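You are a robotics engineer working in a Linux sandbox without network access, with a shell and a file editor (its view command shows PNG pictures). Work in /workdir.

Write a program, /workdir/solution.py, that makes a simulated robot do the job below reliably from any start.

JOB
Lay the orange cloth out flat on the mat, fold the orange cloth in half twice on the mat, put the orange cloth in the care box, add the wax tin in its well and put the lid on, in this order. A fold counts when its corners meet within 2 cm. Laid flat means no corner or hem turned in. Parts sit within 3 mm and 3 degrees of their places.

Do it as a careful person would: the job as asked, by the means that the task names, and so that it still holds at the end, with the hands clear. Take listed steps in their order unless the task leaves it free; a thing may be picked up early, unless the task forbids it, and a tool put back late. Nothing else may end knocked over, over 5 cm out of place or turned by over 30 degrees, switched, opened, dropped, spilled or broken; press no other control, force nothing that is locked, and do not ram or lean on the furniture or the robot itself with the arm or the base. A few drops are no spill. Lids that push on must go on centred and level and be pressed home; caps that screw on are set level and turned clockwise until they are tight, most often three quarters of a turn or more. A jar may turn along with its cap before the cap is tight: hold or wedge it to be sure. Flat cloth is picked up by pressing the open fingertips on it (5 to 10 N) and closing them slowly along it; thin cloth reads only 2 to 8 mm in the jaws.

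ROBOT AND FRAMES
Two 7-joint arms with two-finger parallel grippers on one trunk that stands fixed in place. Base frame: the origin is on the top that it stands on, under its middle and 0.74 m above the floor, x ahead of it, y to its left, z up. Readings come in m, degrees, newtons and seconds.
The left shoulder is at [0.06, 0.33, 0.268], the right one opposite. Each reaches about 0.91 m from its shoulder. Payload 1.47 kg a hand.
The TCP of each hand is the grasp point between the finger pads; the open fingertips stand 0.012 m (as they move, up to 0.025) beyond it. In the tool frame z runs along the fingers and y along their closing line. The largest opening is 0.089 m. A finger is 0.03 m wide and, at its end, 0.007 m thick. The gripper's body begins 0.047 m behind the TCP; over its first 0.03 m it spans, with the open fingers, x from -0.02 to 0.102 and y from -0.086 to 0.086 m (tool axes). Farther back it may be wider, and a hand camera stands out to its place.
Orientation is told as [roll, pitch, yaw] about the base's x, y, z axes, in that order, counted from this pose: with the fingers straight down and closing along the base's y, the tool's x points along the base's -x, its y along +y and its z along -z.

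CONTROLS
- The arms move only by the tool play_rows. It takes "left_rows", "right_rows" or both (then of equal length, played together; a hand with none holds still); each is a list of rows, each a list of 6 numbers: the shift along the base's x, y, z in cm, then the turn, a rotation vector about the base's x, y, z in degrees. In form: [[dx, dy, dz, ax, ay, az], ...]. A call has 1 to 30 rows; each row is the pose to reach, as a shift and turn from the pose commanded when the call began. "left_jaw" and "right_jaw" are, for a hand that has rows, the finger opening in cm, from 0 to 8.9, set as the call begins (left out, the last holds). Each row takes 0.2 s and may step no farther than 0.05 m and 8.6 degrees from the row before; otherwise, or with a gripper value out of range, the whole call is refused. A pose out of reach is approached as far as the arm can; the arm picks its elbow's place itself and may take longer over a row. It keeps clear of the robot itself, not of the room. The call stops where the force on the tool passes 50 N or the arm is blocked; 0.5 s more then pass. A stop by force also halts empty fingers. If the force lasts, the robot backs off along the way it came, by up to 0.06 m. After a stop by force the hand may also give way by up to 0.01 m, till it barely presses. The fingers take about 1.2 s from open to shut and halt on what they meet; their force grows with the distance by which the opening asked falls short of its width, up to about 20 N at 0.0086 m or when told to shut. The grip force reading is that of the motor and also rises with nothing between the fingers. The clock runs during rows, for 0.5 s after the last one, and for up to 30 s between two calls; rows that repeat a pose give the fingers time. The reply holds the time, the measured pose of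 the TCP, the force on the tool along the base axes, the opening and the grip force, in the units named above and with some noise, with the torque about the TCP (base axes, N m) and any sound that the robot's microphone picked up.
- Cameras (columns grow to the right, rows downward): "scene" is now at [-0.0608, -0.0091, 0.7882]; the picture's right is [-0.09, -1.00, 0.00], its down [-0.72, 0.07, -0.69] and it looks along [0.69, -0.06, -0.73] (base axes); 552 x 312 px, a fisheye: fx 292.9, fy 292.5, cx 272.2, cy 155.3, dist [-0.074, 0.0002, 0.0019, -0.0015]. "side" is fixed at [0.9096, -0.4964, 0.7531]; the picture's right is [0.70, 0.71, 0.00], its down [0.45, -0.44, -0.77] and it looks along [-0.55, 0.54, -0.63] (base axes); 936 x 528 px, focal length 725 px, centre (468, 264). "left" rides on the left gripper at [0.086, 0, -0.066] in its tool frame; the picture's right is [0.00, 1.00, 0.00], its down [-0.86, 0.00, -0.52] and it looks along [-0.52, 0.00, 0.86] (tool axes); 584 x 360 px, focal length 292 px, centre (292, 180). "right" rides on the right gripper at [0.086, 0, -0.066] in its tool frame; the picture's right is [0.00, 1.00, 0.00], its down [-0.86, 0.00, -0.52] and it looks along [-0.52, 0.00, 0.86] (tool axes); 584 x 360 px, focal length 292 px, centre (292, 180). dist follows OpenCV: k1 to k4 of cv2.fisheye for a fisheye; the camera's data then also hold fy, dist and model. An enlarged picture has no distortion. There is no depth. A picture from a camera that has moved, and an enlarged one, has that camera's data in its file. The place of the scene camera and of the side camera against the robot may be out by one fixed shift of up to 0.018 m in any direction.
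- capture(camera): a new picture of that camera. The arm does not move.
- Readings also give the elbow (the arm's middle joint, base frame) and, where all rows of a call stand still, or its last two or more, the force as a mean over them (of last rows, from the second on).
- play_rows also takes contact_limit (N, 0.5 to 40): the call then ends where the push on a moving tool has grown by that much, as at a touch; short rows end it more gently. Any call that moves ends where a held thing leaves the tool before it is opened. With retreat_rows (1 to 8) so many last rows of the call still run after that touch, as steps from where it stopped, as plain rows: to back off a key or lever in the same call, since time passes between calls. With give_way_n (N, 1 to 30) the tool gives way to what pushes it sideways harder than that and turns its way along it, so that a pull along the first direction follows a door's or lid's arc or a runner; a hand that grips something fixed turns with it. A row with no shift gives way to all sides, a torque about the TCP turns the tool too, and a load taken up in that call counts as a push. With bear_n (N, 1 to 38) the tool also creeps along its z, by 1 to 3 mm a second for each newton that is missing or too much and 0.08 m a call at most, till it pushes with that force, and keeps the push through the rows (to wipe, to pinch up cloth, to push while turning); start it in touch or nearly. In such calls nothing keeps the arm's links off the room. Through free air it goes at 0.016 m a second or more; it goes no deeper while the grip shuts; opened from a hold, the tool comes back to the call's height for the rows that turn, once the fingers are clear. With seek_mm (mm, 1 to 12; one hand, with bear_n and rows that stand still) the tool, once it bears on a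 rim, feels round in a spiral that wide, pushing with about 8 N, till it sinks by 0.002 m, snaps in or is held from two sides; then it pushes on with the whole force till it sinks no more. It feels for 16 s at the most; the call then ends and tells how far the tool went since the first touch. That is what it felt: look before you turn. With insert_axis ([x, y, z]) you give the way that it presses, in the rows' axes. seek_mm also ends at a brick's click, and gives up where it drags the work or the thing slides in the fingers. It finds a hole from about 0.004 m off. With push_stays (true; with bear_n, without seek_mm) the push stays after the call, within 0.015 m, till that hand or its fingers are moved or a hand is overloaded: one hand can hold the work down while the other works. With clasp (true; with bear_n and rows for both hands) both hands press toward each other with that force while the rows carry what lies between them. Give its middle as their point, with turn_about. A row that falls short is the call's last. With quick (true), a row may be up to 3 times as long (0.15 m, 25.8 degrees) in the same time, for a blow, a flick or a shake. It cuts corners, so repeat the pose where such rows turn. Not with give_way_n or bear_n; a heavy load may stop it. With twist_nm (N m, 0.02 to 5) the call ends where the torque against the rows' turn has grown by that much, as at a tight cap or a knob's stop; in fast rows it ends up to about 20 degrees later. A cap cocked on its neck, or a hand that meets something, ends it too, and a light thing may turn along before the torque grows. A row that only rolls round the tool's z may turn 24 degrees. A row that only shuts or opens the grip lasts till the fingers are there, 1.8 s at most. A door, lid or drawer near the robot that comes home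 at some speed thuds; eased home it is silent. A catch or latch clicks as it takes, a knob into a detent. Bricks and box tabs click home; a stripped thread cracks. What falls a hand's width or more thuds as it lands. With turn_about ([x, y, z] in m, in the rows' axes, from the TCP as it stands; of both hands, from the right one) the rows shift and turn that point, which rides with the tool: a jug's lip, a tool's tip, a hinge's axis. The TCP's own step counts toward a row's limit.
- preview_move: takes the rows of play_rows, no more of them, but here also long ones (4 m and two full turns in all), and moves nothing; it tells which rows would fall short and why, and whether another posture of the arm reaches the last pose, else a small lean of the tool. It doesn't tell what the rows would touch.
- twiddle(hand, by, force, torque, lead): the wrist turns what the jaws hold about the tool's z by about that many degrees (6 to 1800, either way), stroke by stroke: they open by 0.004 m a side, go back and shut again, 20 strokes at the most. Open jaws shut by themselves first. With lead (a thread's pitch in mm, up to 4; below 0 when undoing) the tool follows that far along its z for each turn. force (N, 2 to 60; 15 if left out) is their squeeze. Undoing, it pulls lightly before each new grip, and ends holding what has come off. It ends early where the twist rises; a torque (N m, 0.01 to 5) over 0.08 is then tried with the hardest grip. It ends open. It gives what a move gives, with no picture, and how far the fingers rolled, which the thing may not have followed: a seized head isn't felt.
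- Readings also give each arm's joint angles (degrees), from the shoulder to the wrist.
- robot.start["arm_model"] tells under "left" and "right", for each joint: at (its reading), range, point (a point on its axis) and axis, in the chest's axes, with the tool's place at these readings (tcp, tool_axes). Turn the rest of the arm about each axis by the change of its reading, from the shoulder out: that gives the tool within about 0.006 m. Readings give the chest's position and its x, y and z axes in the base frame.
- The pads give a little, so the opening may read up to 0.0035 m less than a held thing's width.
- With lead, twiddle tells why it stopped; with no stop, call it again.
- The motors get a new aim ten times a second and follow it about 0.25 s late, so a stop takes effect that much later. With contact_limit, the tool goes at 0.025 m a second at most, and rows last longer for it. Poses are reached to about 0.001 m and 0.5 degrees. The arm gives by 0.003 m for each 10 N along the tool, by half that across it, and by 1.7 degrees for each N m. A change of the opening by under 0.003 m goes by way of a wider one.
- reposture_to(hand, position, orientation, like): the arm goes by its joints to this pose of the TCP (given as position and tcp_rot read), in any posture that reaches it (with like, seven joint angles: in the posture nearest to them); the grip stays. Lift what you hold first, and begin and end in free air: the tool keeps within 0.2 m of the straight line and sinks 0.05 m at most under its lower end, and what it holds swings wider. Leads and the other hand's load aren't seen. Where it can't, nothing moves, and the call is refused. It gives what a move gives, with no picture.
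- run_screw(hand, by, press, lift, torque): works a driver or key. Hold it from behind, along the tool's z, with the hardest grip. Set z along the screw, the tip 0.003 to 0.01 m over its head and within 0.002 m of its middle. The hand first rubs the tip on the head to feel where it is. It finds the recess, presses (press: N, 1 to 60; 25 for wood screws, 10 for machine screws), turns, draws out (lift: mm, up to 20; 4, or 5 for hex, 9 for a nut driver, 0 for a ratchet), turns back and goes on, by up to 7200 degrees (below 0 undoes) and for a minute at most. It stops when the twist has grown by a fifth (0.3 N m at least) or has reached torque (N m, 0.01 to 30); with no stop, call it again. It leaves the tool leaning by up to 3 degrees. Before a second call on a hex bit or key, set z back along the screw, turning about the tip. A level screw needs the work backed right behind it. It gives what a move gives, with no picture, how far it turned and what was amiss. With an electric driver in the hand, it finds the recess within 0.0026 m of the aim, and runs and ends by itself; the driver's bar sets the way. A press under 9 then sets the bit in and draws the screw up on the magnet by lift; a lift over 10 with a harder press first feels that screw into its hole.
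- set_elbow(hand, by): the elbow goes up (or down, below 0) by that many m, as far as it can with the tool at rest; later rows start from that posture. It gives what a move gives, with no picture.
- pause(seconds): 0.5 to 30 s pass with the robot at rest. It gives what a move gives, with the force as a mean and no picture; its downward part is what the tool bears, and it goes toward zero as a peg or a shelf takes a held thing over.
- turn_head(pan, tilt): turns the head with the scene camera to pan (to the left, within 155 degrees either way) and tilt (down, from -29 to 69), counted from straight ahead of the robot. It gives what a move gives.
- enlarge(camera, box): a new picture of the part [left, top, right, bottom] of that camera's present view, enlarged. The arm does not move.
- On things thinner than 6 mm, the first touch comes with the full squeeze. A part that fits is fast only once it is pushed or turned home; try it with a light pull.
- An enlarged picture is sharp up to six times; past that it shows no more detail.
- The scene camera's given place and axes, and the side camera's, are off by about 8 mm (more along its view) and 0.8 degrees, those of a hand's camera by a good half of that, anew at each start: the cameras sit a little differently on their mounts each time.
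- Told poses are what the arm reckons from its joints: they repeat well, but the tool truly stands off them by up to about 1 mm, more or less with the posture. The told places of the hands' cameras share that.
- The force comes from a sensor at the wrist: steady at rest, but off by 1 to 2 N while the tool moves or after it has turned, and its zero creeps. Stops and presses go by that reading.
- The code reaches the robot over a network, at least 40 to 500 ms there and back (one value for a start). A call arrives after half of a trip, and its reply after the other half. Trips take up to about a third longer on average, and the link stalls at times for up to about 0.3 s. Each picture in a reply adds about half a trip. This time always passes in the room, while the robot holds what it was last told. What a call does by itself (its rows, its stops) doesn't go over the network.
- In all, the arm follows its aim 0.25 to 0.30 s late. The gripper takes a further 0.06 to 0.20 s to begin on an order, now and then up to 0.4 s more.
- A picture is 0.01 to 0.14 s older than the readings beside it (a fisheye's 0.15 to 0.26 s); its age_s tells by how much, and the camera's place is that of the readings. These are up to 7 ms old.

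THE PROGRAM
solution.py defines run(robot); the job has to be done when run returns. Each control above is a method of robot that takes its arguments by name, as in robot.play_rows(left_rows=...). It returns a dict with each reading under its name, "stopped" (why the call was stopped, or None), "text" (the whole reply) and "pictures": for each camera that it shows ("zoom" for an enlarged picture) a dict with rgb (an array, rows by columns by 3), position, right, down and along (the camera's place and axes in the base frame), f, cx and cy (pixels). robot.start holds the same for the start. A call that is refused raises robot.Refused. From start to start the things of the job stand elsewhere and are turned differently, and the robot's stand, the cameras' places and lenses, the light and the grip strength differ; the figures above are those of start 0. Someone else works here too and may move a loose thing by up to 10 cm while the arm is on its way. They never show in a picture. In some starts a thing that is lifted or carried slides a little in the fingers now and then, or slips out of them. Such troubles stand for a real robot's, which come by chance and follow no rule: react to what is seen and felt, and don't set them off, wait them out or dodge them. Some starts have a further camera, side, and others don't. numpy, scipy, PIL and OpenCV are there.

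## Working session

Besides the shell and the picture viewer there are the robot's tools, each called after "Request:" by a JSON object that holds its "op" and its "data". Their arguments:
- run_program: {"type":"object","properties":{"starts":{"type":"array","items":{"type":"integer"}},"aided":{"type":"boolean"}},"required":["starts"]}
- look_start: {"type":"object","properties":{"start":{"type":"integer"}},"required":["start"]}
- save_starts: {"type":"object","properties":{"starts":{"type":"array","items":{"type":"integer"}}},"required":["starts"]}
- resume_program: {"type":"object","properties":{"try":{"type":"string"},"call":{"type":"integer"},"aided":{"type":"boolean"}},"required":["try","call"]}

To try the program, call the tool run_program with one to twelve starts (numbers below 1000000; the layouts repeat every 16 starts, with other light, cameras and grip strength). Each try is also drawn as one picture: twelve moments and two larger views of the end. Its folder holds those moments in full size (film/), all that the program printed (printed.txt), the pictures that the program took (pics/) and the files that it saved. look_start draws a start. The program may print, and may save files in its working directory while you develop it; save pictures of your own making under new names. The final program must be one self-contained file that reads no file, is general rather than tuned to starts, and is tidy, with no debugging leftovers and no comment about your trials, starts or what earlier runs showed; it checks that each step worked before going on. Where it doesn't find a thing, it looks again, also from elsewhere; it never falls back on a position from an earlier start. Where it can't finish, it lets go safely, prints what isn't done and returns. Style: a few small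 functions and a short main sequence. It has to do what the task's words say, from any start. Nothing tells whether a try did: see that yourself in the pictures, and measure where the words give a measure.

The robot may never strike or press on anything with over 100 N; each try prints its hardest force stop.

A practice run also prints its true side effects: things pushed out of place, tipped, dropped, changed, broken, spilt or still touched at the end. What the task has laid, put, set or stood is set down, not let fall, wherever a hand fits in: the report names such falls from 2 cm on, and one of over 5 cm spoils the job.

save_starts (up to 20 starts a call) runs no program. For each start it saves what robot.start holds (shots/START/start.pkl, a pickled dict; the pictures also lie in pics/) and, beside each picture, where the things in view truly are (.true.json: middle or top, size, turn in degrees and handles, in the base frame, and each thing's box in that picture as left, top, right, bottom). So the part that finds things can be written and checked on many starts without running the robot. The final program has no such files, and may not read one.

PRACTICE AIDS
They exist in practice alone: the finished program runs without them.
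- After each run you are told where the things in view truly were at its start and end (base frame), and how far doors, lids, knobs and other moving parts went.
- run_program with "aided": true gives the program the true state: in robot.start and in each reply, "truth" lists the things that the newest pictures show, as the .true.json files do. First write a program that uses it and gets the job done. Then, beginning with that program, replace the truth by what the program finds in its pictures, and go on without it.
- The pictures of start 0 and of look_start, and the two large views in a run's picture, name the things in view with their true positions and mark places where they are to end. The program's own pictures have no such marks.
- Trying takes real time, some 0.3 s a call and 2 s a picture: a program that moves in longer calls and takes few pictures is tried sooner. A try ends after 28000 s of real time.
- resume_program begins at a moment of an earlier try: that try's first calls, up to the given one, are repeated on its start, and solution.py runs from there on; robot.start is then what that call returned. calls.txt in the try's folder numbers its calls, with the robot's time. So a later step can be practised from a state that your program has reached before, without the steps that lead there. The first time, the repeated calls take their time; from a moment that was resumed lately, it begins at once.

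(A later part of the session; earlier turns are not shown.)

View /workdir/tmp/m.png

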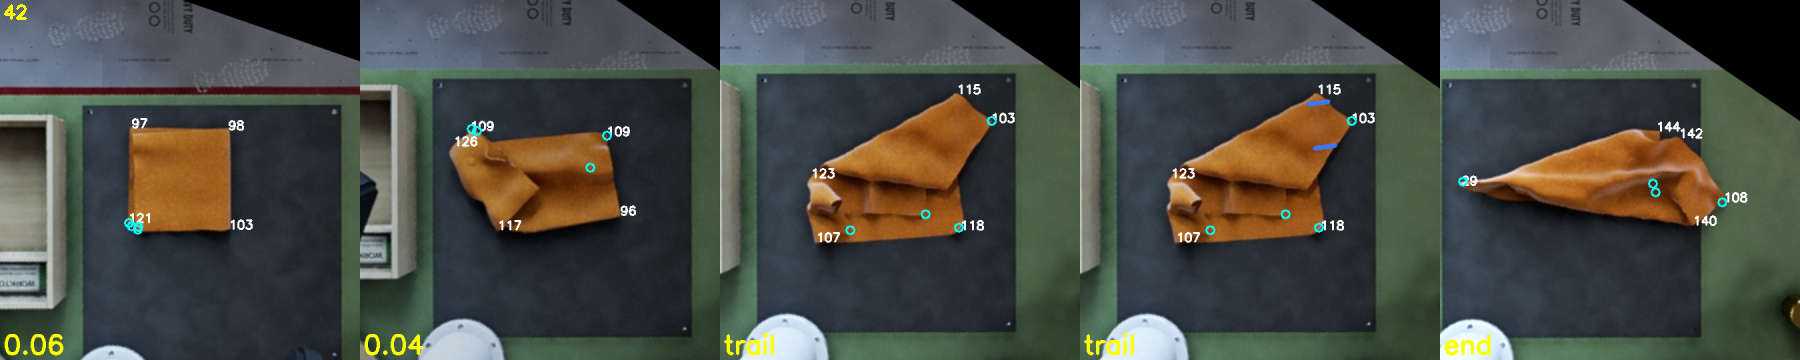

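```bash
cd /workdir && cat mkd.sh && wc -l fin/*.py && cat src/q.py && cat fin/a_head.py fin/g_main.py fin/z_debug.py
```

```text
./mk.sh fin/a_head.py fin/b_vision.py fin/c_motion.py fin/d_find.py fin/e_cloth.py fin/e_fold.py fin/f_parts.py fin/g_main.py fin/z_debug.py src/q.py "$@"
   71 fin/a_head.py
  216 fin/b_vision.py
  208 fin/c_motion.py
  131 fin/d_find.py
  390 fin/e_cloth.py
  143 fin/e_fold.py
  230 fin/f_parts.py
   53 fin/g_main.py
   83 fin/z_debug.py
 1525 total
MOVES=30
PEEK=False
"""Lay the cloth flat, fold it twice, pack it and the wax tin into the care box, put the lid on."""
from collections import namedtuple
from contextlib import suppress
from itertools import permutations, product

import cv2
import numpy as np
from scipy.ndimage import gaussian_filter1d, minimum_filter1d
from scipy.optimize import least_squares
from scipy.spatial.transform import Rotation

HANDS = ('left', 'right')
SHOULDER = {'left': np.array([.06, .33]), 'right': np.array([.06, -.33])}
SHOULDER_Z = .268
FINGERS_DOWN = np.diag([-1., 1., -1.])
CAMERA_IN_TOOL = np.array([.086, 0., -.066])
UP, LEVEL = np.array([0., 0., 1.]), np.eye(3)


class Trouble(Exception):
    """A step that could not be done."""


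# ---------------------------------------------------------------- geometry

def wrap(degrees):
    return (degrees + 180) % 360 - 180


def way(degrees):
    """Unit vector in the table's plane."""
    return np.array([np.cos(np.radians(degrees)), np.sin(np.radians(degrees))])


def heading(v):
    return np.degrees(np.arctan2(v[1], v[0]))


def norm(v):
    return np.linalg.norm(v, axis=-1)


def unit(v):
    return v / norm(v)[..., None]


def cross(a, b):
    return a[..., 0] * b[..., 1] - a[..., 1] * b[..., 0]


def at(xy, z):
    """Points of the table's plane, raised to a height."""
    xy = np.asarray(xy, float)[..., :2]
    return np.concatenate([xy, np.broadcast_to(z, xy.shape[:-1])[..., None]], -1)


def turn(rotvec):
    return Rotation.from_rotvec(rotvec).as_matrix()


def leaning(degrees, toward):
    """The turn that swings hanging fingers toward a heading."""
    return turn(np.radians(degrees) * at(way(toward - 90), 0))


def hand_down(facing, lean=0, toward=None):
    """Tool axes with the fingers down and the camera's side facing a heading."""
    upright = turn(np.radians(facing + 180) * UP) @ FINGERS_DOWN
    return leaning(lean, facing if toward is None else toward) @ upright


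# ---------------------------------------------------------------- the job

def make_safe(rig):
    """Sets down whatever the hands hold, lets go and takes them out of the way."""
    with suppress(Trouble, rig.robot.Refused):
        for hand in HANDS:
            if rig.opening(hand) > .001 and rig.state[hand + '_gripper_force'] > 4:
                rig.shift([hand], min(0, .02 - rig.tip(hand)[2]) * UP, step=.02, contact_limit=4)
                rig.hold([hand], 3, jaw=min(rig.opening(hand) + .025, WIDE))
        rig.move({hand: [(at(rig.position(hand), max(rig.position(hand)[2], .2)), rig.axes(hand))] for hand in HANDS})
        rig.hold(HANDS, 1, jaw=WIDE)
        for hand in sorted(HANDS, key=lambda hand: -rig.position(hand)[2]):
            park(rig, hand)


def persist(rig, tries, step, *things):
    """Does a step, and begins it afresh as often as allowed when it goes wrong."""
    for left in reversed(range(tries)):
        try:
            return step(rig, *things)
        except (Trouble, rig.robot.Refused) as trouble:
            log('TROUBLE', step.__name__, rig.state['clock'], trouble) #D
            make_safe(rig)
            if 'come to lie' in str(trouble): raise #D
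            if not left:
                raise Trouble(str(trouble)) from trouble


def stow_cloth(rig, mat, box, chance, moves):
    """Lays the cloth flat, folds it twice and packs it."""
    flat = lay_flat(rig, mat, box, chance, moves)
    half = fold_once(rig, flat, mat, folding_spot(mat, box))
    pack(rig, fold_again(rig, half), box)


def run(robot):
    robot = Spy(robot) #D
    rig, (mat, box, lid, tin) = Rig(robot), make_things()
    to_do = ['cloth laid flat, folded and packed', 'wax tin in its well', 'lid on']
    try:
        persist(rig, 2, survey, mat, box, [lid, tin])
        log('mat', mat.pose.tolist(), rig.cameras['left'].mount.tolist(), rig.cameras['left'].greens[0].tolist(), 'box', box.pose.tolist(), 'lid', lid.pose.tolist(), 'tin', tin.pose.tolist()) #D
        steps = ((10, stow_cloth, mat, box, np.random.default_rng(0), iter(range(MOVES))),
                 (8, put_tin, tin, box, lid, mat), (10, put_lid, lid, box, mat))
        for step in steps:
            try: persist(rig, *step); log('DONE', step[1].__name__, rig.state['clock']) #D
            except Exception as e: import traceback; log('FAILED', step[1].__name__, traceback.format_exc()[-900:]); make_safe(rig) #D
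            continue #D
            persist(rig, *step)
            to_do.pop(0)
        make_safe(rig)
    except Trouble as trouble:
        print(f'Stopped, because {trouble}. Not done: {"; ".join(to_do)}.')

# ======== debug wrapper (not part of the final program)
import pickle
np.set_printoptions(precision=4, suppress=True, linewidth=160)
_log=open('log.txt','w'); _tr=open('trace.txt','w'); _print=print
def log(*a): _print(*a,file=_log,flush=True)
class Spy:
    def __init__(s,robot): s.r=robot; s.start=robot.start; s.Refused=robot.Refused; s.truth={}; s.take(robot.start); s.n=0; s.clock=0
    def take(s,r):
        for t in r.get('truth') or []: s.truth[t['name']+('' if 'centre' in t else '_top')]=t
    def __getattr__(s,name):
        f=getattr(s.r,name)
        def g(**k):
            r=f(**k); s.n+=1; s.take(r)
            if 'left_position' in r and name not in('capture','enlarge','preview_move'):
                s.clock=r['clock']; _tr.write('%.1f '%r['clock']+' | '.join('%s %s F%s o%s q%s'%tuple(r[h+k] for k in ('_position','_tcp_rot','_contact_force','_opening','_joint angles')) for h in HANDS)+' #%d\n'%s.n); _tr.flush()
            if r.get('stopped'): log('   STOP #%d'%s.n,r['clock'],r['stopped'][:130])
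            return r
        return g
def sidezoom(rig,p,half=.07,cam='side'):
    if 'side' not in rig.robot.start['pictures'] and not hasattr(rig,'sp'):
        try: rig.sp=rig.robot.capture(camera='side')['pictures']['side']
        except Exception: return
    sp=rig.sp if hasattr(rig,'sp') else rig.robot.start['pictures']['side']
    d=np.array(p,float)-sp['position']; z=d@sp['along']; c=np.array([d@sp['right'],d@sp['down']])*sp['f']/z+[sp['cx'],sp['cy']]; k=half*sp['f']/z
    try: rig.robot.enlarge(camera='side',box=[int(v) for v in (max(0,c[0]-k*1.77),max(0,c[1]-k),min(935,c[0]+k*1.77),min(527,c[1]+k))])
    except Exception as e: log('zoom refused')
def st(rig,tag,hs=HANDS): log('  ',tag,*['%s F%s o=%.4f'%(rig.tip(h),rig.state[h+'_contact_force'],rig.opening(h)) for h in hs],'t',rig.state['clock'],'#',rig.robot.n)
def true_pose(rig,thing):
    t=rig.robot.truth.get({'mat':'mat_top','lid':'box lid'}.get(thing.name,thing.name))
    if not t: return np.zeros(6)
    return np.r_[t.get('centre',t.get('top'))[:2],t['yaw'],0,0,0]
_N=[0]
def own(rig,tag=''):
    t=rig.robot.truth.get('orange cloth')
    if not t: return None
    c=np.array(t['own_corners']); log('   own',tag,t['own_corners'],t['lies_open'],t['top_z']); return c
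def dbg(rig,cloth,grips,w,txt,half=.27):
    g=Map(cloth.middle,half,.001,.005); im=np.ascontiguousarray(g.draw(cloth.view,cloth.view.rgb)[::-1,::-1].transpose(1,0,2))
    I=lambda p:tuple((g.size-1-g.pixel(p)[::-1]).round().astype(int).tolist())
    for t,a,_ in cloth.tips(): cv2.putText(im,'%d'%a,I(t),0,.6,(255,255,255),2)
    log('#%d call %d t %.0f'%(_N[0],rig.robot.n,rig.state['clock']),txt,'share %.3f'%cloth.share); c=own(rig)
    if cloth.share>.2: q=cloth.quad(); log('   quad',norm(q-np.roll(q,1,0)),norm(q[:,None]-cloth.outline).min(1))
    if c is not None:
        for k,p in enumerate(c): cv2.circle(im,I(p),6,(0,255,255),2)
    for h,(p,R) in grips.items():
        x,y=unit(R[:2,0]),unit(R[:2,1])
        for sg in (-1,1): cv2.line(im,I(p+sg*y*(w/2+.0035)-x*.015),I(p+sg*y*(w/2+.0035)+x*.015),(255,0,255) if h=='left' else (60,120,255),6)
    cv2.putText(im,txt,(5,g.size-10),0,1.3,(255,255,0),3)
    cv2.imwrite('dbg_%02d.png'%_N[0],im[...,::-1]); _N[0]+=1
def quick(robot):
    rig=Rig(Spy(robot)); mat,box,lid,tin=make_things()
    views=survey(rig,mat,[box,lid,tin]); log('mat',mat.pose.tolist(),rig.cameras['left'].mount.tolist(),rig.cameras['left'].greens[0].tolist(),'box',box.pose.tolist(),'lid',lid.pose.tolist(),'tin',tin.pose.tolist())
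    return rig,mat,box,lid,tin,views
def gaps(rig,tag):
    rig.view('left'); t=rig.robot.truth.get('orange cloth')
    if not t: return
    c=np.array(t['own_corners']); d=norm(c[:,None]-c)
    log('   gaps',tag,(c*1000).round().astype(int).tolist(),(d[np.triu_indices(4,1)]*1000).round().astype(int).tolist(),t['lies_open'],t['top_z'])
def peek(rig,p,half=.12):
    if PEEK: sidezoom(rig,p,half)
PEEK=True
def resumed(robot,matpose,mount=None,green=None,boxpose=None):
    rig=Rig(Spy(robot)); mat,box,lid,tin=make_things(); mat.pose[:3]=matpose[:3]
    if mount: rig.cameras['left'].mount=np.array(mount)
    if green: rig.cameras['left'].greens=[np.array(green)]*5
    if boxpose: box.pose[:3]=boxpose[:3]; box.yaws=box.yaw+np.arange(-30,31,3)
    rig.hold(HANDS,1)
    return rig,mat,box,lid,tin
def truth(rig,thing,box=None):
    rig.view('left'); T=rig.robot.truth; t=T.get({'lid':'box lid'}.get(thing.name,thing.name))
    if not t: return
    txt=''
    if box is not None and 'care box' in T:
        b=T['care box']; txt='in box %s yaw %.1f'%(np.array([way(b['yaw']),way(b['yaw']+90)])@(np.array(t['centre'][:2])-b['centre'][:2])-(WELL if thing.round else 0),wrap(t['yaw']-b['yaw']))
    log('      true',{k:v for k,v in t.items() if k not in('box','name','handles')},txt)
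def hung(rig): rig.view('left'); own(rig,'hung')
_K=[0]
def keep(rig,view,xy,tag):
    hand=[h for h in HANDS if rig.cameras[h] is view.camera][0]
    z=rig.zoom(hand,view,at(xy,.01),.115); t=rig.robot.truth.get('orange cloth') or {}
    pic=lambda v:dict(rgb=v.rgb,f=v.focal,cx=v.middle[0],cy=v.middle[1],position=v.told_place,right=v.told_axes[0],down=v.told_axes[1],along=v.told_axes[2])
    pickle.dump(dict(tag=tag,xy=xy,zoom=pic(z),view=pic(view),mount=view.camera.mount,greens=view.camera.greens,truth=t),open('keep_%02d.pkl'%_K[0],'wb')); _K[0]+=1
```

```bash
cd /workdir && cat fin/e_cloth.py
```

```text
# ---------------------------------------------------------------- seeing the cloth

SIDE = .295
Tip = namedtuple('Tip', 'xy angle inward')


def orange(view):
    """Which pixels show the cloth."""
    red, blue = view.tint[..., 0], view.tint[..., 1]
    strong = (red > .6) & (red - blue > 1)
    redness = view.rgb[..., 0].astype(np.float32) - view.rgb[..., 1] * np.exp(view.camera.balance(view.rgb)[0] + .15)
    level = np.percentile(redness[strong], 60) if strong.any() else 255
    return (np.clip(redness / level, 0, 1) * (red > .4) * (red - blue > .5)).astype(np.float32)


class Cloth:
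    """The cloth's outline from above, in counter-clockwise steps of 2 mm."""

    def __init__(self, view, near, z=.005, half=.36):
        self.view, self.z, self.grid = view, z, Map(near, half, .001, z)
        mask = (self.grid.draw(view, orange(view)) > .45).astype(np.uint8)
        mask = cv2.morphologyEx(mask, cv2.MORPH_CLOSE, np.ones((7, 7), np.uint8))
        core = np.argwhere(cv2.erode(mask, np.ones((35, 35), np.uint8)))[::50, ::-1].astype(float)
        contours = [contour for contour in cv2.findContours(mask, cv2.RETR_EXTERNAL, cv2.CHAIN_APPROX_NONE)[0]
                    if any(cv2.pointPolygonTest(contour, point, False) > 0 for point in core)]
        contour = max(contours, key=cv2.contourArea, default=np.zeros((1, 1, 2), np.int32))
        self.share = cv2.contourArea(contour) * (self.grid.cell / SIDE) ** 2
        if self.share > .05:
            self.mask = cv2.drawContours(np.zeros_like(mask), [contour], -1, 1, -1).astype(np.float32)
            self.middle = self.grid.xy(np.argwhere(self.mask).mean(0)[::-1])
            ring = self.grid.xy(gaussian_filter1d(contour[::-1, 0].astype(float), 1.5, axis=0, mode='wrap'))
            length = np.cumsum(norm(ring - np.roll(ring, 1, 0)))
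            self.outline = np.array([np.interp(np.arange(0, length[-1], .002), length, v) for v in ring.T]).T

    def covers(self, xy):
        return sample(self.mask, self.grid.pixel(xy) + .5)

    def tips(self):
        """The points of the outline that stick out."""
        def angles(steps):
            back, ahead = (np.roll(self.outline, k, 0) - self.outline for k in (steps, -steps))
            return np.degrees(np.arctan2(cross(ahead, back), (ahead * back).sum(1))) % 360

        def inward(xy):
            around = way(np.arange(0, 360, 6)).T * np.array([.02, .035, .05])[:, None, None]
            return heading((around * self.covers(xy + around)[..., None]).sum((0, 1)))
        angle = (angles(8) + angles(20)) / 2
        sharpest = (angle < 145) & (angle <= minimum_filter1d(angle, 25, mode='wrap'))
        return [Tip(xy, degrees, inward(xy)) for xy, degrees in zip(self.outline[sharpest], angle[sharpest])]

    def quad(self):
        """The corners of four straight lines fitted to the outline."""
        corners = cv2.boxPoints(cv2.minAreaRect(self.outline.astype(np.float32)))
        for _ in range(2):
            starts, ways = corners, unit(np.roll(corners, -1, 0) - corners)
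            side = abs(cross(ways, self.outline[:, None] - starts)).argmin(1)
            if np.bincount(side, minlength=4).min() < 5:
                break
            lines = np.array([cv2.fitLine(self.outline[side == k].astype(np.float32), cv2.DIST_L1, 0, 1e-4, 1e-4)[:, 0]
                              for k in range(4)])
            ways, starts, before = lines[:, :2], lines[:, 2:], np.roll(lines, 1, 0)
            corners = starts + ways * (cross(before[:, 2:] - starts, before[:, :2]) / cross(ways, before[:, :2]))[:, None]
        return corners

    def shortfall(self, toward):
        """The corner that lies farthest along a heading, and the way from the top layer's corner to it."""
        corners, steps = self.quad(), np.arange(-.008, .05, .0004)
        k = np.argmax(corners @ way(toward))
        sides = unit(corners[[k - 1, k - 3]] - corners[k])
        points = at(corners[k] + steps[:, None, None] * sides[0] + steps[:, None] * sides[1], self.z)
        grey, shorts = np.log(sample(self.view.rgb.mean(2).astype(np.float32), self.view.project(points)) + 5), []
        for image in (grey.T, grey):
            image = gaussian_filter1d(image, 6, axis=0)
            edge = abs(gaussian_filter1d(image, 1.5, order=1) - gaussian_filter1d(image, 5, order=1))
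            sharp = edge[(steps > .007) & (steps < .027)] > 7 * np.median(edge[60:, 60:])
            shorts.append(max(np.median(np.where(sharp, steps, 0).max(1)) - .002, 0))
        return corners[k], -np.array(shorts) @ sides

    def is_flat(self, least):
        """Whether it shows at least that share of its area, four full sides and four corners."""
        corners = self.quad()
        gaps = norm(corners[:, None] - self.outline).min(1)
        return self.share > least and norm(corners - np.roll(corners, 1, 0)).min() > least * SIDE and gaps.max() < .01


def spot_cloth(views):
    """Where the views show most of the cloth's colour."""
    grid = Map(*WORK_AREA, .005, .01)
    amount = cv2.GaussianBlur(sum(grid.draw(view, orange(view)) for view in views), (0, 0), 8)
    return grid.xy(np.unravel_index(amount.argmax(), amount.shape)[::-1])


def see_cloth(rig, near):
    """The cloth from straight above; the table is searched if it is not near the given place."""
    searches = wide_searches(rig)
    for _ in range(5):
        cloth = Cloth(look_at(rig, near, .54), near)
        if cloth.share <= .05:
            near = spot_cloth(next(searches, [cloth.view]))
        elif norm(cloth.middle - near) > .13:
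            near = cloth.middle
        else:
            return cloth
    raise Trouble('the cloth was not found')


# ---------------------------------------------------------------- handling the cloth

CLOTH_TOP, TABLE_EDGE = .0045, .21
BAY, BAY_HALF, BOX_FLOOR = np.array([0, -.029]), np.array([.0975, .0935]), .005
SIGNS = {'left': 1, 'right': -1}


def work_spot(mat):
    """The place on the mat, near its middle, where both hands work with ease."""
    away = mat.xy - SHOULDER['left']
    return mat.xy + np.clip(max(0, .4 - norm(away)) * unit(away), -.035, .035)


def pitched(hand, xy, facing):
    """Tool axes that put both fingertips on the table, or None."""
    return leaned(hand, at(xy, CLOTH_TOP), hand_down(facing), facing, 32)


def touch_down(rig, grips, opening, force):
    """Presses the open fingertips on the cloth; grips gives each hand's place and tool axes."""
    def poses(gap, apart=np.zeros(2)):
        return {hand: tip_pose(at(xy + SIGNS[hand] * apart, CLOTH_TOP + gap + .015 * abs(axes[2, 0])), axes, opening)
                for hand, (xy, axes) in grips.items()}
    between = grips['left'][0] - grips['right'][0] if len(grips) > 1 else np.ones(2)
    rig.travel(poses(.09, unit(between) * np.clip(.25 - norm(between), 0, .1) / 2), opening)
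    rig.move({hand: [pose] for hand, pose in poses(.04).items()}, .03)
    rig.move({hand: [pose] for hand, pose in poses(.002).items()}, .01, contact_limit=9)
    if max(rig.tip(hand)[2] for hand in grips) > .03:
        rig.shift(grips, .1 * UP)
        raise Trouble('something is in the way of the fingers')
    press(rig, grips, force)


def has_cloth(rig, hands):
    return all(.001 < rig.opening(hand) < .025 for hand in hands)


def pinch(rig, grips, opening=.06):
    """Gathers cloth between the fingers; tells whether every hand has some."""
    touch_down(rig, grips, opening, 9)
    if rig.hold(grips, 4, jaw=0, bear_n=9):
        rig.hold(grips, 4, jaw=0)
    st(rig, 'pinch', grips) #D
    if has_cloth(rig, grips):
        return True
    let_go(rig, grips, opening)
    return False


class Hold:
    """One or two hands that hold the cloth and carry it as one."""

    def __init__(self, rig, hands, upright=False):
        self.rig, self.hands = rig, list(hands)
        self.middle = np.mean([rig.tip(hand)[:2] for hand in hands], 0)
        self.line = heading(rig.tip('left') - rig.tip('right'))
        self.axes = {hand: hand_down(split(rig.axes(hand))[0]) if upright else rig.axes(hand) for hand in hands}
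        self.span = self.spacing()

    def spacing(self):
        return norm(self.rig.tip('left') - self.rig.tip('right')) * (len(self.hands) - 1)

    def go(self, keys, step=.035, **options):
        """Each key is a place, a height, a turn about the vertical and a further tilt as a matrix."""
        waypoints = {hand: [] for hand in self.hands}
        for (xy, z, spin, tilt), hand in product(keys, self.hands):
            tip = at(xy + SIGNS[hand] * self.span / 2 * way(self.line + spin), z)
            axes = leaned(hand, tip, tilt @ turn(np.radians(spin) * UP) @ self.axes[hand])
            if axes is None:
                raise Trouble(f'the {hand} hand cannot reach that far with the cloth')
            waypoints[hand].append(tip_pose(tip, axes))
        stop = self.rig.move(waypoints, step, **options)
        if stop and 'left the tool' not in stop and not options:
            raise Trouble(f'the cloth could not be carried: {stop}')

    def lift(self, xy, z, spin):
        self.go([(self.middle + share * (xy - self.middle), height * z, share * spin, LEVEL)
                 for share, height in ((0, .15), (.2, .55), (.5, .85), (.75, 1), (1, 1))], .045)

    def tighten(self, xy, z, spin, most):
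        """Draws the hands apart until the cloth between them is taut."""
        self.span = most
        self.go([(xy, z, spin, LEVEL)], .005, contact_limit=1.5)
        self.span = self.spacing() - .005

    def lay(self, end, toward, spin, profile):
        """Lays the hanging cloth down; the profile gives the way left to go, the height and the roll."""
        self.go([(end - left * way(toward), z, spin, leaning(roll, toward)) for left, z, roll in profile])

    def release(self, opening, toward, reach):
        """Opens the fingers and draws them off forward, which tips the gathered edge over."""
        self.rig.hold(self.hands, 2, jaw=opening)
        self.rig.shift(self.hands, at(reach * way(toward), .012), at(reach * way(toward), .1), step=.025)


# ---------------------------------------------------------------- laying the cloth flat

# For each kind of spread: how far before the mat's middle it ends, the stroke's length, its first and last height.
STROKES = {'diagonal': (.15, .23, .21, .014), 'side': (.16, .25, .245, .014), 'hem': (.235, .305, .27, .004)}


def pinch_place(cloth, tip, facing, deeper):
    """The place nearest to a tip where both fingertips stand on cloth; a narrow tip is taken astride."""
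    feet = np.array(list(product((-.013, 0, .013), (-.035, -.03, .03, .035)))) @ np.array([way(facing), way(facing + 90)])
    places = Map(tip.xy, .056, .002, 0).points[..., :2].reshape(-1, 2)
    distance = np.where(cloth.covers(places[:, None] + feet).min(1) > .5, norm(places - tip.xy), 1)
    return deeper * way(tip.inward) + (places[distance.argmin()] if distance.min() < .056 else tip.xy + .035 * way(tip.inward))


def grip_choices(cloth, mat, hand, tip, line, deeper, spin=0):
    """Pinches at a tip that close about square to a line and allow a later turn, as (cost, place, tool axes)."""
    choices = []
    for facing in line + np.add.outer((0, 180), (-45, -30, -15, 0, 15, 30, 45)).ravel():
        xy = pinch_place(cloth, tip, facing, deeper)
        axes, twist = pitched(hand, xy, facing), wrap(facing - bearing(hand, xy))
        later = twist + spin + wrap(bearing(hand, xy) - bearing(hand, work_spot(mat)))
        if axes is not None and max(abs(twist), abs(later)) < 145 and mat.local(xy)[1] > .03 - TABLE_EDGE:
            choices.append((3 * np.sin(np.radians(facing - line)) ** 2 + abs(axes[2, 0]), xy, axes))
    return sorted(choices, key=lambda choice: choice[0])


def pair_grips(cloth, mat, right, left, deeper):
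    """The cost and the grips for two tips, with room for the hands and arms beside each other."""
    along = unit(left.xy - right.xy)
    if min(norm(np.linspace(SHOULDER[hand], near.xy, 20) - far.xy).min()
           for hand, near, far in (('left', left, right), ('right', right, left))) < .14:
        return np.inf, None

    def room(axes, inward):
        return max(.06, .12 * max(axes[:2, 0] @ inward, 0) + .086 * abs(axes[:2, 1] @ inward)) - .07 * axes[:2, 2] @ inward

    choices = [grip_choices(cloth, mat, hand, tip, heading(along), deeper, wrap(mat.yaw - heading(along)))
               for hand, tip in zip(HANDS, (left, right))]
    return min(((a[0] + b[0], {'left': a[1:], 'right': b[1:]}) for a, b in product(*choices)
                if norm(a[1] - b[1]) > .015 + room(a[2], -along) + room(b[2], along)),
               key=lambda plan: plan[0], default=(np.inf, None))


def draw_out(rig, mat, hand, inward):
    """Drags the cloth, which leaves the hand toward inward, out over the mat; a corner ends up trailing."""
    park(rig, other(hand))
    toward = (mat.yaw + 90) / 2
    end = work_spot(mat) + .15 * way(toward)
    start = at(end - .5 * way(toward), .4)
    sides = bearing(hand, start), bearing(hand, end)
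    slack = 142 - abs(sides[1] - sides[0]) / 2
    twist = np.clip(wrap(split(rig.axes(hand))[0] + toward + 180 - inward - np.mean(sides)), -slack, slack)
    rig.shift([hand], max(.01, .22 - rig.tip(hand)[2]) * UP)
    if has_cloth(rig, [hand]):
        rig.travel({hand: tip_pose(start, leaned(hand, start, hand_down(np.mean(sides) + twist)))})
        Hold(rig, [hand], upright=True).lay(end, toward, 0, ((.44, .32, 0), (.32, .23, 0), (.18, .14, 0), (.07, .065, 0), (0, .012, 0)))
    if not has_cloth(rig, [hand]):
        return 'lost', []
    let_go(rig, [hand], .04)
    return 'trail', [end]


def trail(rig, cloth, mat, handled, deeper, chance):
    """Picks the cloth up by the tip that is likeliest a corner, and drags it out."""
    def cost(tip):
        return tip.angle / 40 - norm(tip.xy - np.mean(handled or [cloth.middle], 0)) / .05 + chance.normal(0, .3)
    for tip, hand in product(sorted(cloth.tips(), key=cost), ('right', 'left')):
        choices = grip_choices(cloth, mat, hand, tip, tip.inward, deeper)
        if choices and norm(tip.xy - SHOULDER[hand]) < .7 and abs(bearing(hand, tip.xy) + 10 * SIGNS[hand]) < 82:
            dbg(rig, cloth, {hand: choices[0][1:]}, .06, 'trail') #D
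            park(rig, other(hand))
            return draw_out(rig, mat, hand, tip.inward) if pinch(rig, {hand: choices[0][1:]}) else ('lost', [])
    raise Trouble('the cloth is out of reach')


def spread(rig, mat, grips, kind):
    """Hangs the cloth between both hands and lays it toward the table's edge, a hem even over that edge."""
    if not pinch(rig, grips):
        return 'lost', []
    hold, toward = Hold(rig, HANDS, upright=True), mat.yaw - 90
    lane = mat.local(work_spot(mat))[0] * (1 if kind == 'hem' else 2)
    top, spin = mat.point([lane, STROKES[kind][1] - STROKES[kind][0]]), wrap(mat.yaw - hold.line)
    hold.span -= .004
    hold.lift(top, .31, spin)
    span0 = hold.span #D
    if has_cloth(rig, HANDS):
        hold.tighten(top, .31, spin, .37)
        log('   span %.3f %.3f' % (span0, hold.span)); st(rig, 'taut'); hung(rig) #D
    holding = [hand for hand in HANDS if has_cloth(rig, [hand])]
    if len(holding) < 2:
        return draw_out(rig, mat, holding[0], mat.yaw + 90 + 90 * SIGNS[holding[0]]) if holding else ('lost', [])
    if kind == 'hem' and not .21 < hold.span < .29:
        kind = 'side'
    reach, length, high, low = STROKES[kind]
    hold.lay(mat.point([lane, -reach]), toward, spin, [(share * length, max(low, height * high), 0) for share, height in
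                                                       ((1, 1), (.8, .83), (.5, .55), (.25, .28), (.07, .1), (0, 0))])
    handled = [rig.tip(hand)[:2] for hand in HANDS]
    if kind == 'hem':
        hold.release(.03, toward, .045)
    else:
        let_go(rig, HANDS, .045)
    return kind, handled


def pair_plans(cloth, mat, last, handled, deeper, chance):
    """Ways to take the cloth by two tips that may be corners, as (cost, grips, kind of spread)."""
    for right, left in permutations(cloth.tips(), 2):
        along, angles = left.xy - right.xy, np.array([right.angle, left.angle])
        length, offsets = norm(along), cross(unit(along), cloth.outline - right.xy)
        stale = np.array([any(norm(tip.xy - place) < .1 for place in handled) for tip in (right, left)])
        doubt = (np.maximum(angles - 108, 0) / (20 + 30 * stale)).sum() + (0, .5, 2)[stale.sum()] + chance.normal(0, .15)
        cost = doubt + max(.27 - length, 2 * (length - .31), 0) / .05 + min(offsets.max(), -offsets.min()) / .03
        kind = 'hem' if cloth.share > .6 and offsets.mean() < 0 else 'side'
        if last == 'trail':
            cost, kind = min((cost + 1, kind), (doubt + max(.34 - length, 0) / .035, 'diagonal'))
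        if length > .17 and cost < 3 and abs(wrap(heading(along) - (mat.yaw + 90) / 2)) < 88:
            strain, grips = pair_grips(cloth, mat, right, left, deeper)
            yield cost + strain / 2 + abs(wrap(heading(along) - mat.yaw)) / 120, grips, kind


def draw_in(rig, cloth, mat):
    """Slides the cloth squarely on to the mat by its near hem, if that hem lies flat."""
    corners = cloth.quad()
    right, left = sorted(corners[np.argsort(mat.local(corners)[:, 1])[2:]], key=lambda corner: mat.local(corner)[0])
    gaps = norm(np.array([right, left])[:, None] - cloth.outline).min(1)
    if norm(left - right) < .965 * SIDE or gaps.max() > .009 or cloth.share < .6:
        return False
    along, front = unit(left - right), way(mat.yaw - 90)
    line = mat.yaw if cloth.share < .9 else heading(along)
    hem = mat.xy + np.clip(2 * (work_spot(mat) - mat.xy), -.024, .024) - (SIDE / 2 + .004) * way(line - 90)
    offsets = hem + np.outer((1, -1), (SIDE / 2 + .003) * way(line)) - [left, right]
    places = {'left': left - .062 * along + .04 * front, 'right': right + .062 * along + .04 * front}
    grips = {hand: (xy, leaned(hand, at(xy + offset - .04 * front, 0), hand_down(mat.yaw - 90), mat.yaw - 90))
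             for (hand, xy), offset in zip(places.items(), offsets)}
    dbg(rig, cloth, grips, .07, 'draw') #D
    touch_down(rig, grips, .07, 9)
    st(rig, 'pressed') #D
    rig.move({hand: [(rig.position(hand) + at(offset, -.001), rig.axes(hand))] for hand, offset in zip(HANDS, offsets)}, .011)
    st(rig, 'drawn') #D
    rig.shift(HANDS, .1 * UP)
    return True


def pluck(rig, mat, xy, facing, opening):
    """Picks the cloth up from on top and drags it out; a narrow pinch takes only its upper layer."""
    park(rig, 'right')
    if pinch(rig, {'left': (xy, hand_down(facing))}, opening):
        return draw_out(rig, mat, 'left', facing + 90)
    return 'lost', []


def take_out(rig, cloth, mat, box):
    """Takes the cloth out of the box again."""
    places = box.point(BAY + Map(np.zeros(2), .045, .005, 0).points[..., :2].reshape(-1, 2))
    xy = places[np.argmin(norm(places - cloth.middle) - cloth.covers(places[None])[0])]
    return pluck(rig, mat, xy, box.yaw - 90, .06)


def lay_flat(rig, mat, box, chance, moves):
    """Works on the cloth until it lies flat on the mat."""
    last, handled, misses, draws, hems = '', [], 0, 0, 0
    near = spot_cloth(sweep(rig, 'left'))
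    for _ in moves:
        cloth = see_cloth(rig, near)
        flat, reach = cloth.is_flat(max(.98 - .01 * draws, .945)), mat.local(cloth.outline)
        if flat and abs(reach).max() < mat.half[0] + .002:
            dbg(rig, cloth, {}, 0, 'FLAT') #D
            return cloth
        near, deeper = work_spot(mat), .01 * (misses % 3)
        if last != 'redraw' and (flat or reach[:, 1].min() < .01 - TABLE_EDGE) and draw_in(rig, cloth, mat):
            last, handled, draws, hems = 'redraw' if last == 'draw' else 'draw', [], draws + 1, 0
            continue
        cost, *plan = min(pair_plans(cloth, mat, last, handled, deeper, chance), key=lambda plan: plan[0], default=[np.inf])
        if box.distance(cloth.middle) == 0:
            dbg(rig, cloth, {}, 0, 'out') #D
            move = take_out(rig, cloth, mat, box)
        elif cost < {'trail': 1.8, 'diagonal': 3.2}.get(last, 2.6) and norm(cloth.middle - near) < .2 and hems < 3:
            dbg(rig, cloth, plan[0], .06, '%s %.1f' % (plan[1], cost)) #D
            move = spread(rig, mat, *plan)
        elif last == 'trail' and cloth.share < .22 and chance.random() < .6:
            dbg(rig, cloth, {}, 0, 'pluck') #D
            move = pluck(rig, mat, cloth.middle, bearing('left', cloth.middle), .04)
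        else:
            move = trail(rig, cloth, mat, handled, deeper, chance)
        last, handled, misses = (last, handled, misses + 1) if move[0] == 'lost' else (*move, 0)
        hems = (hems + (move[0] == 'hem')) * (move[0] != 'trail')
    raise Trouble('the cloth did not come to lie flat')
```

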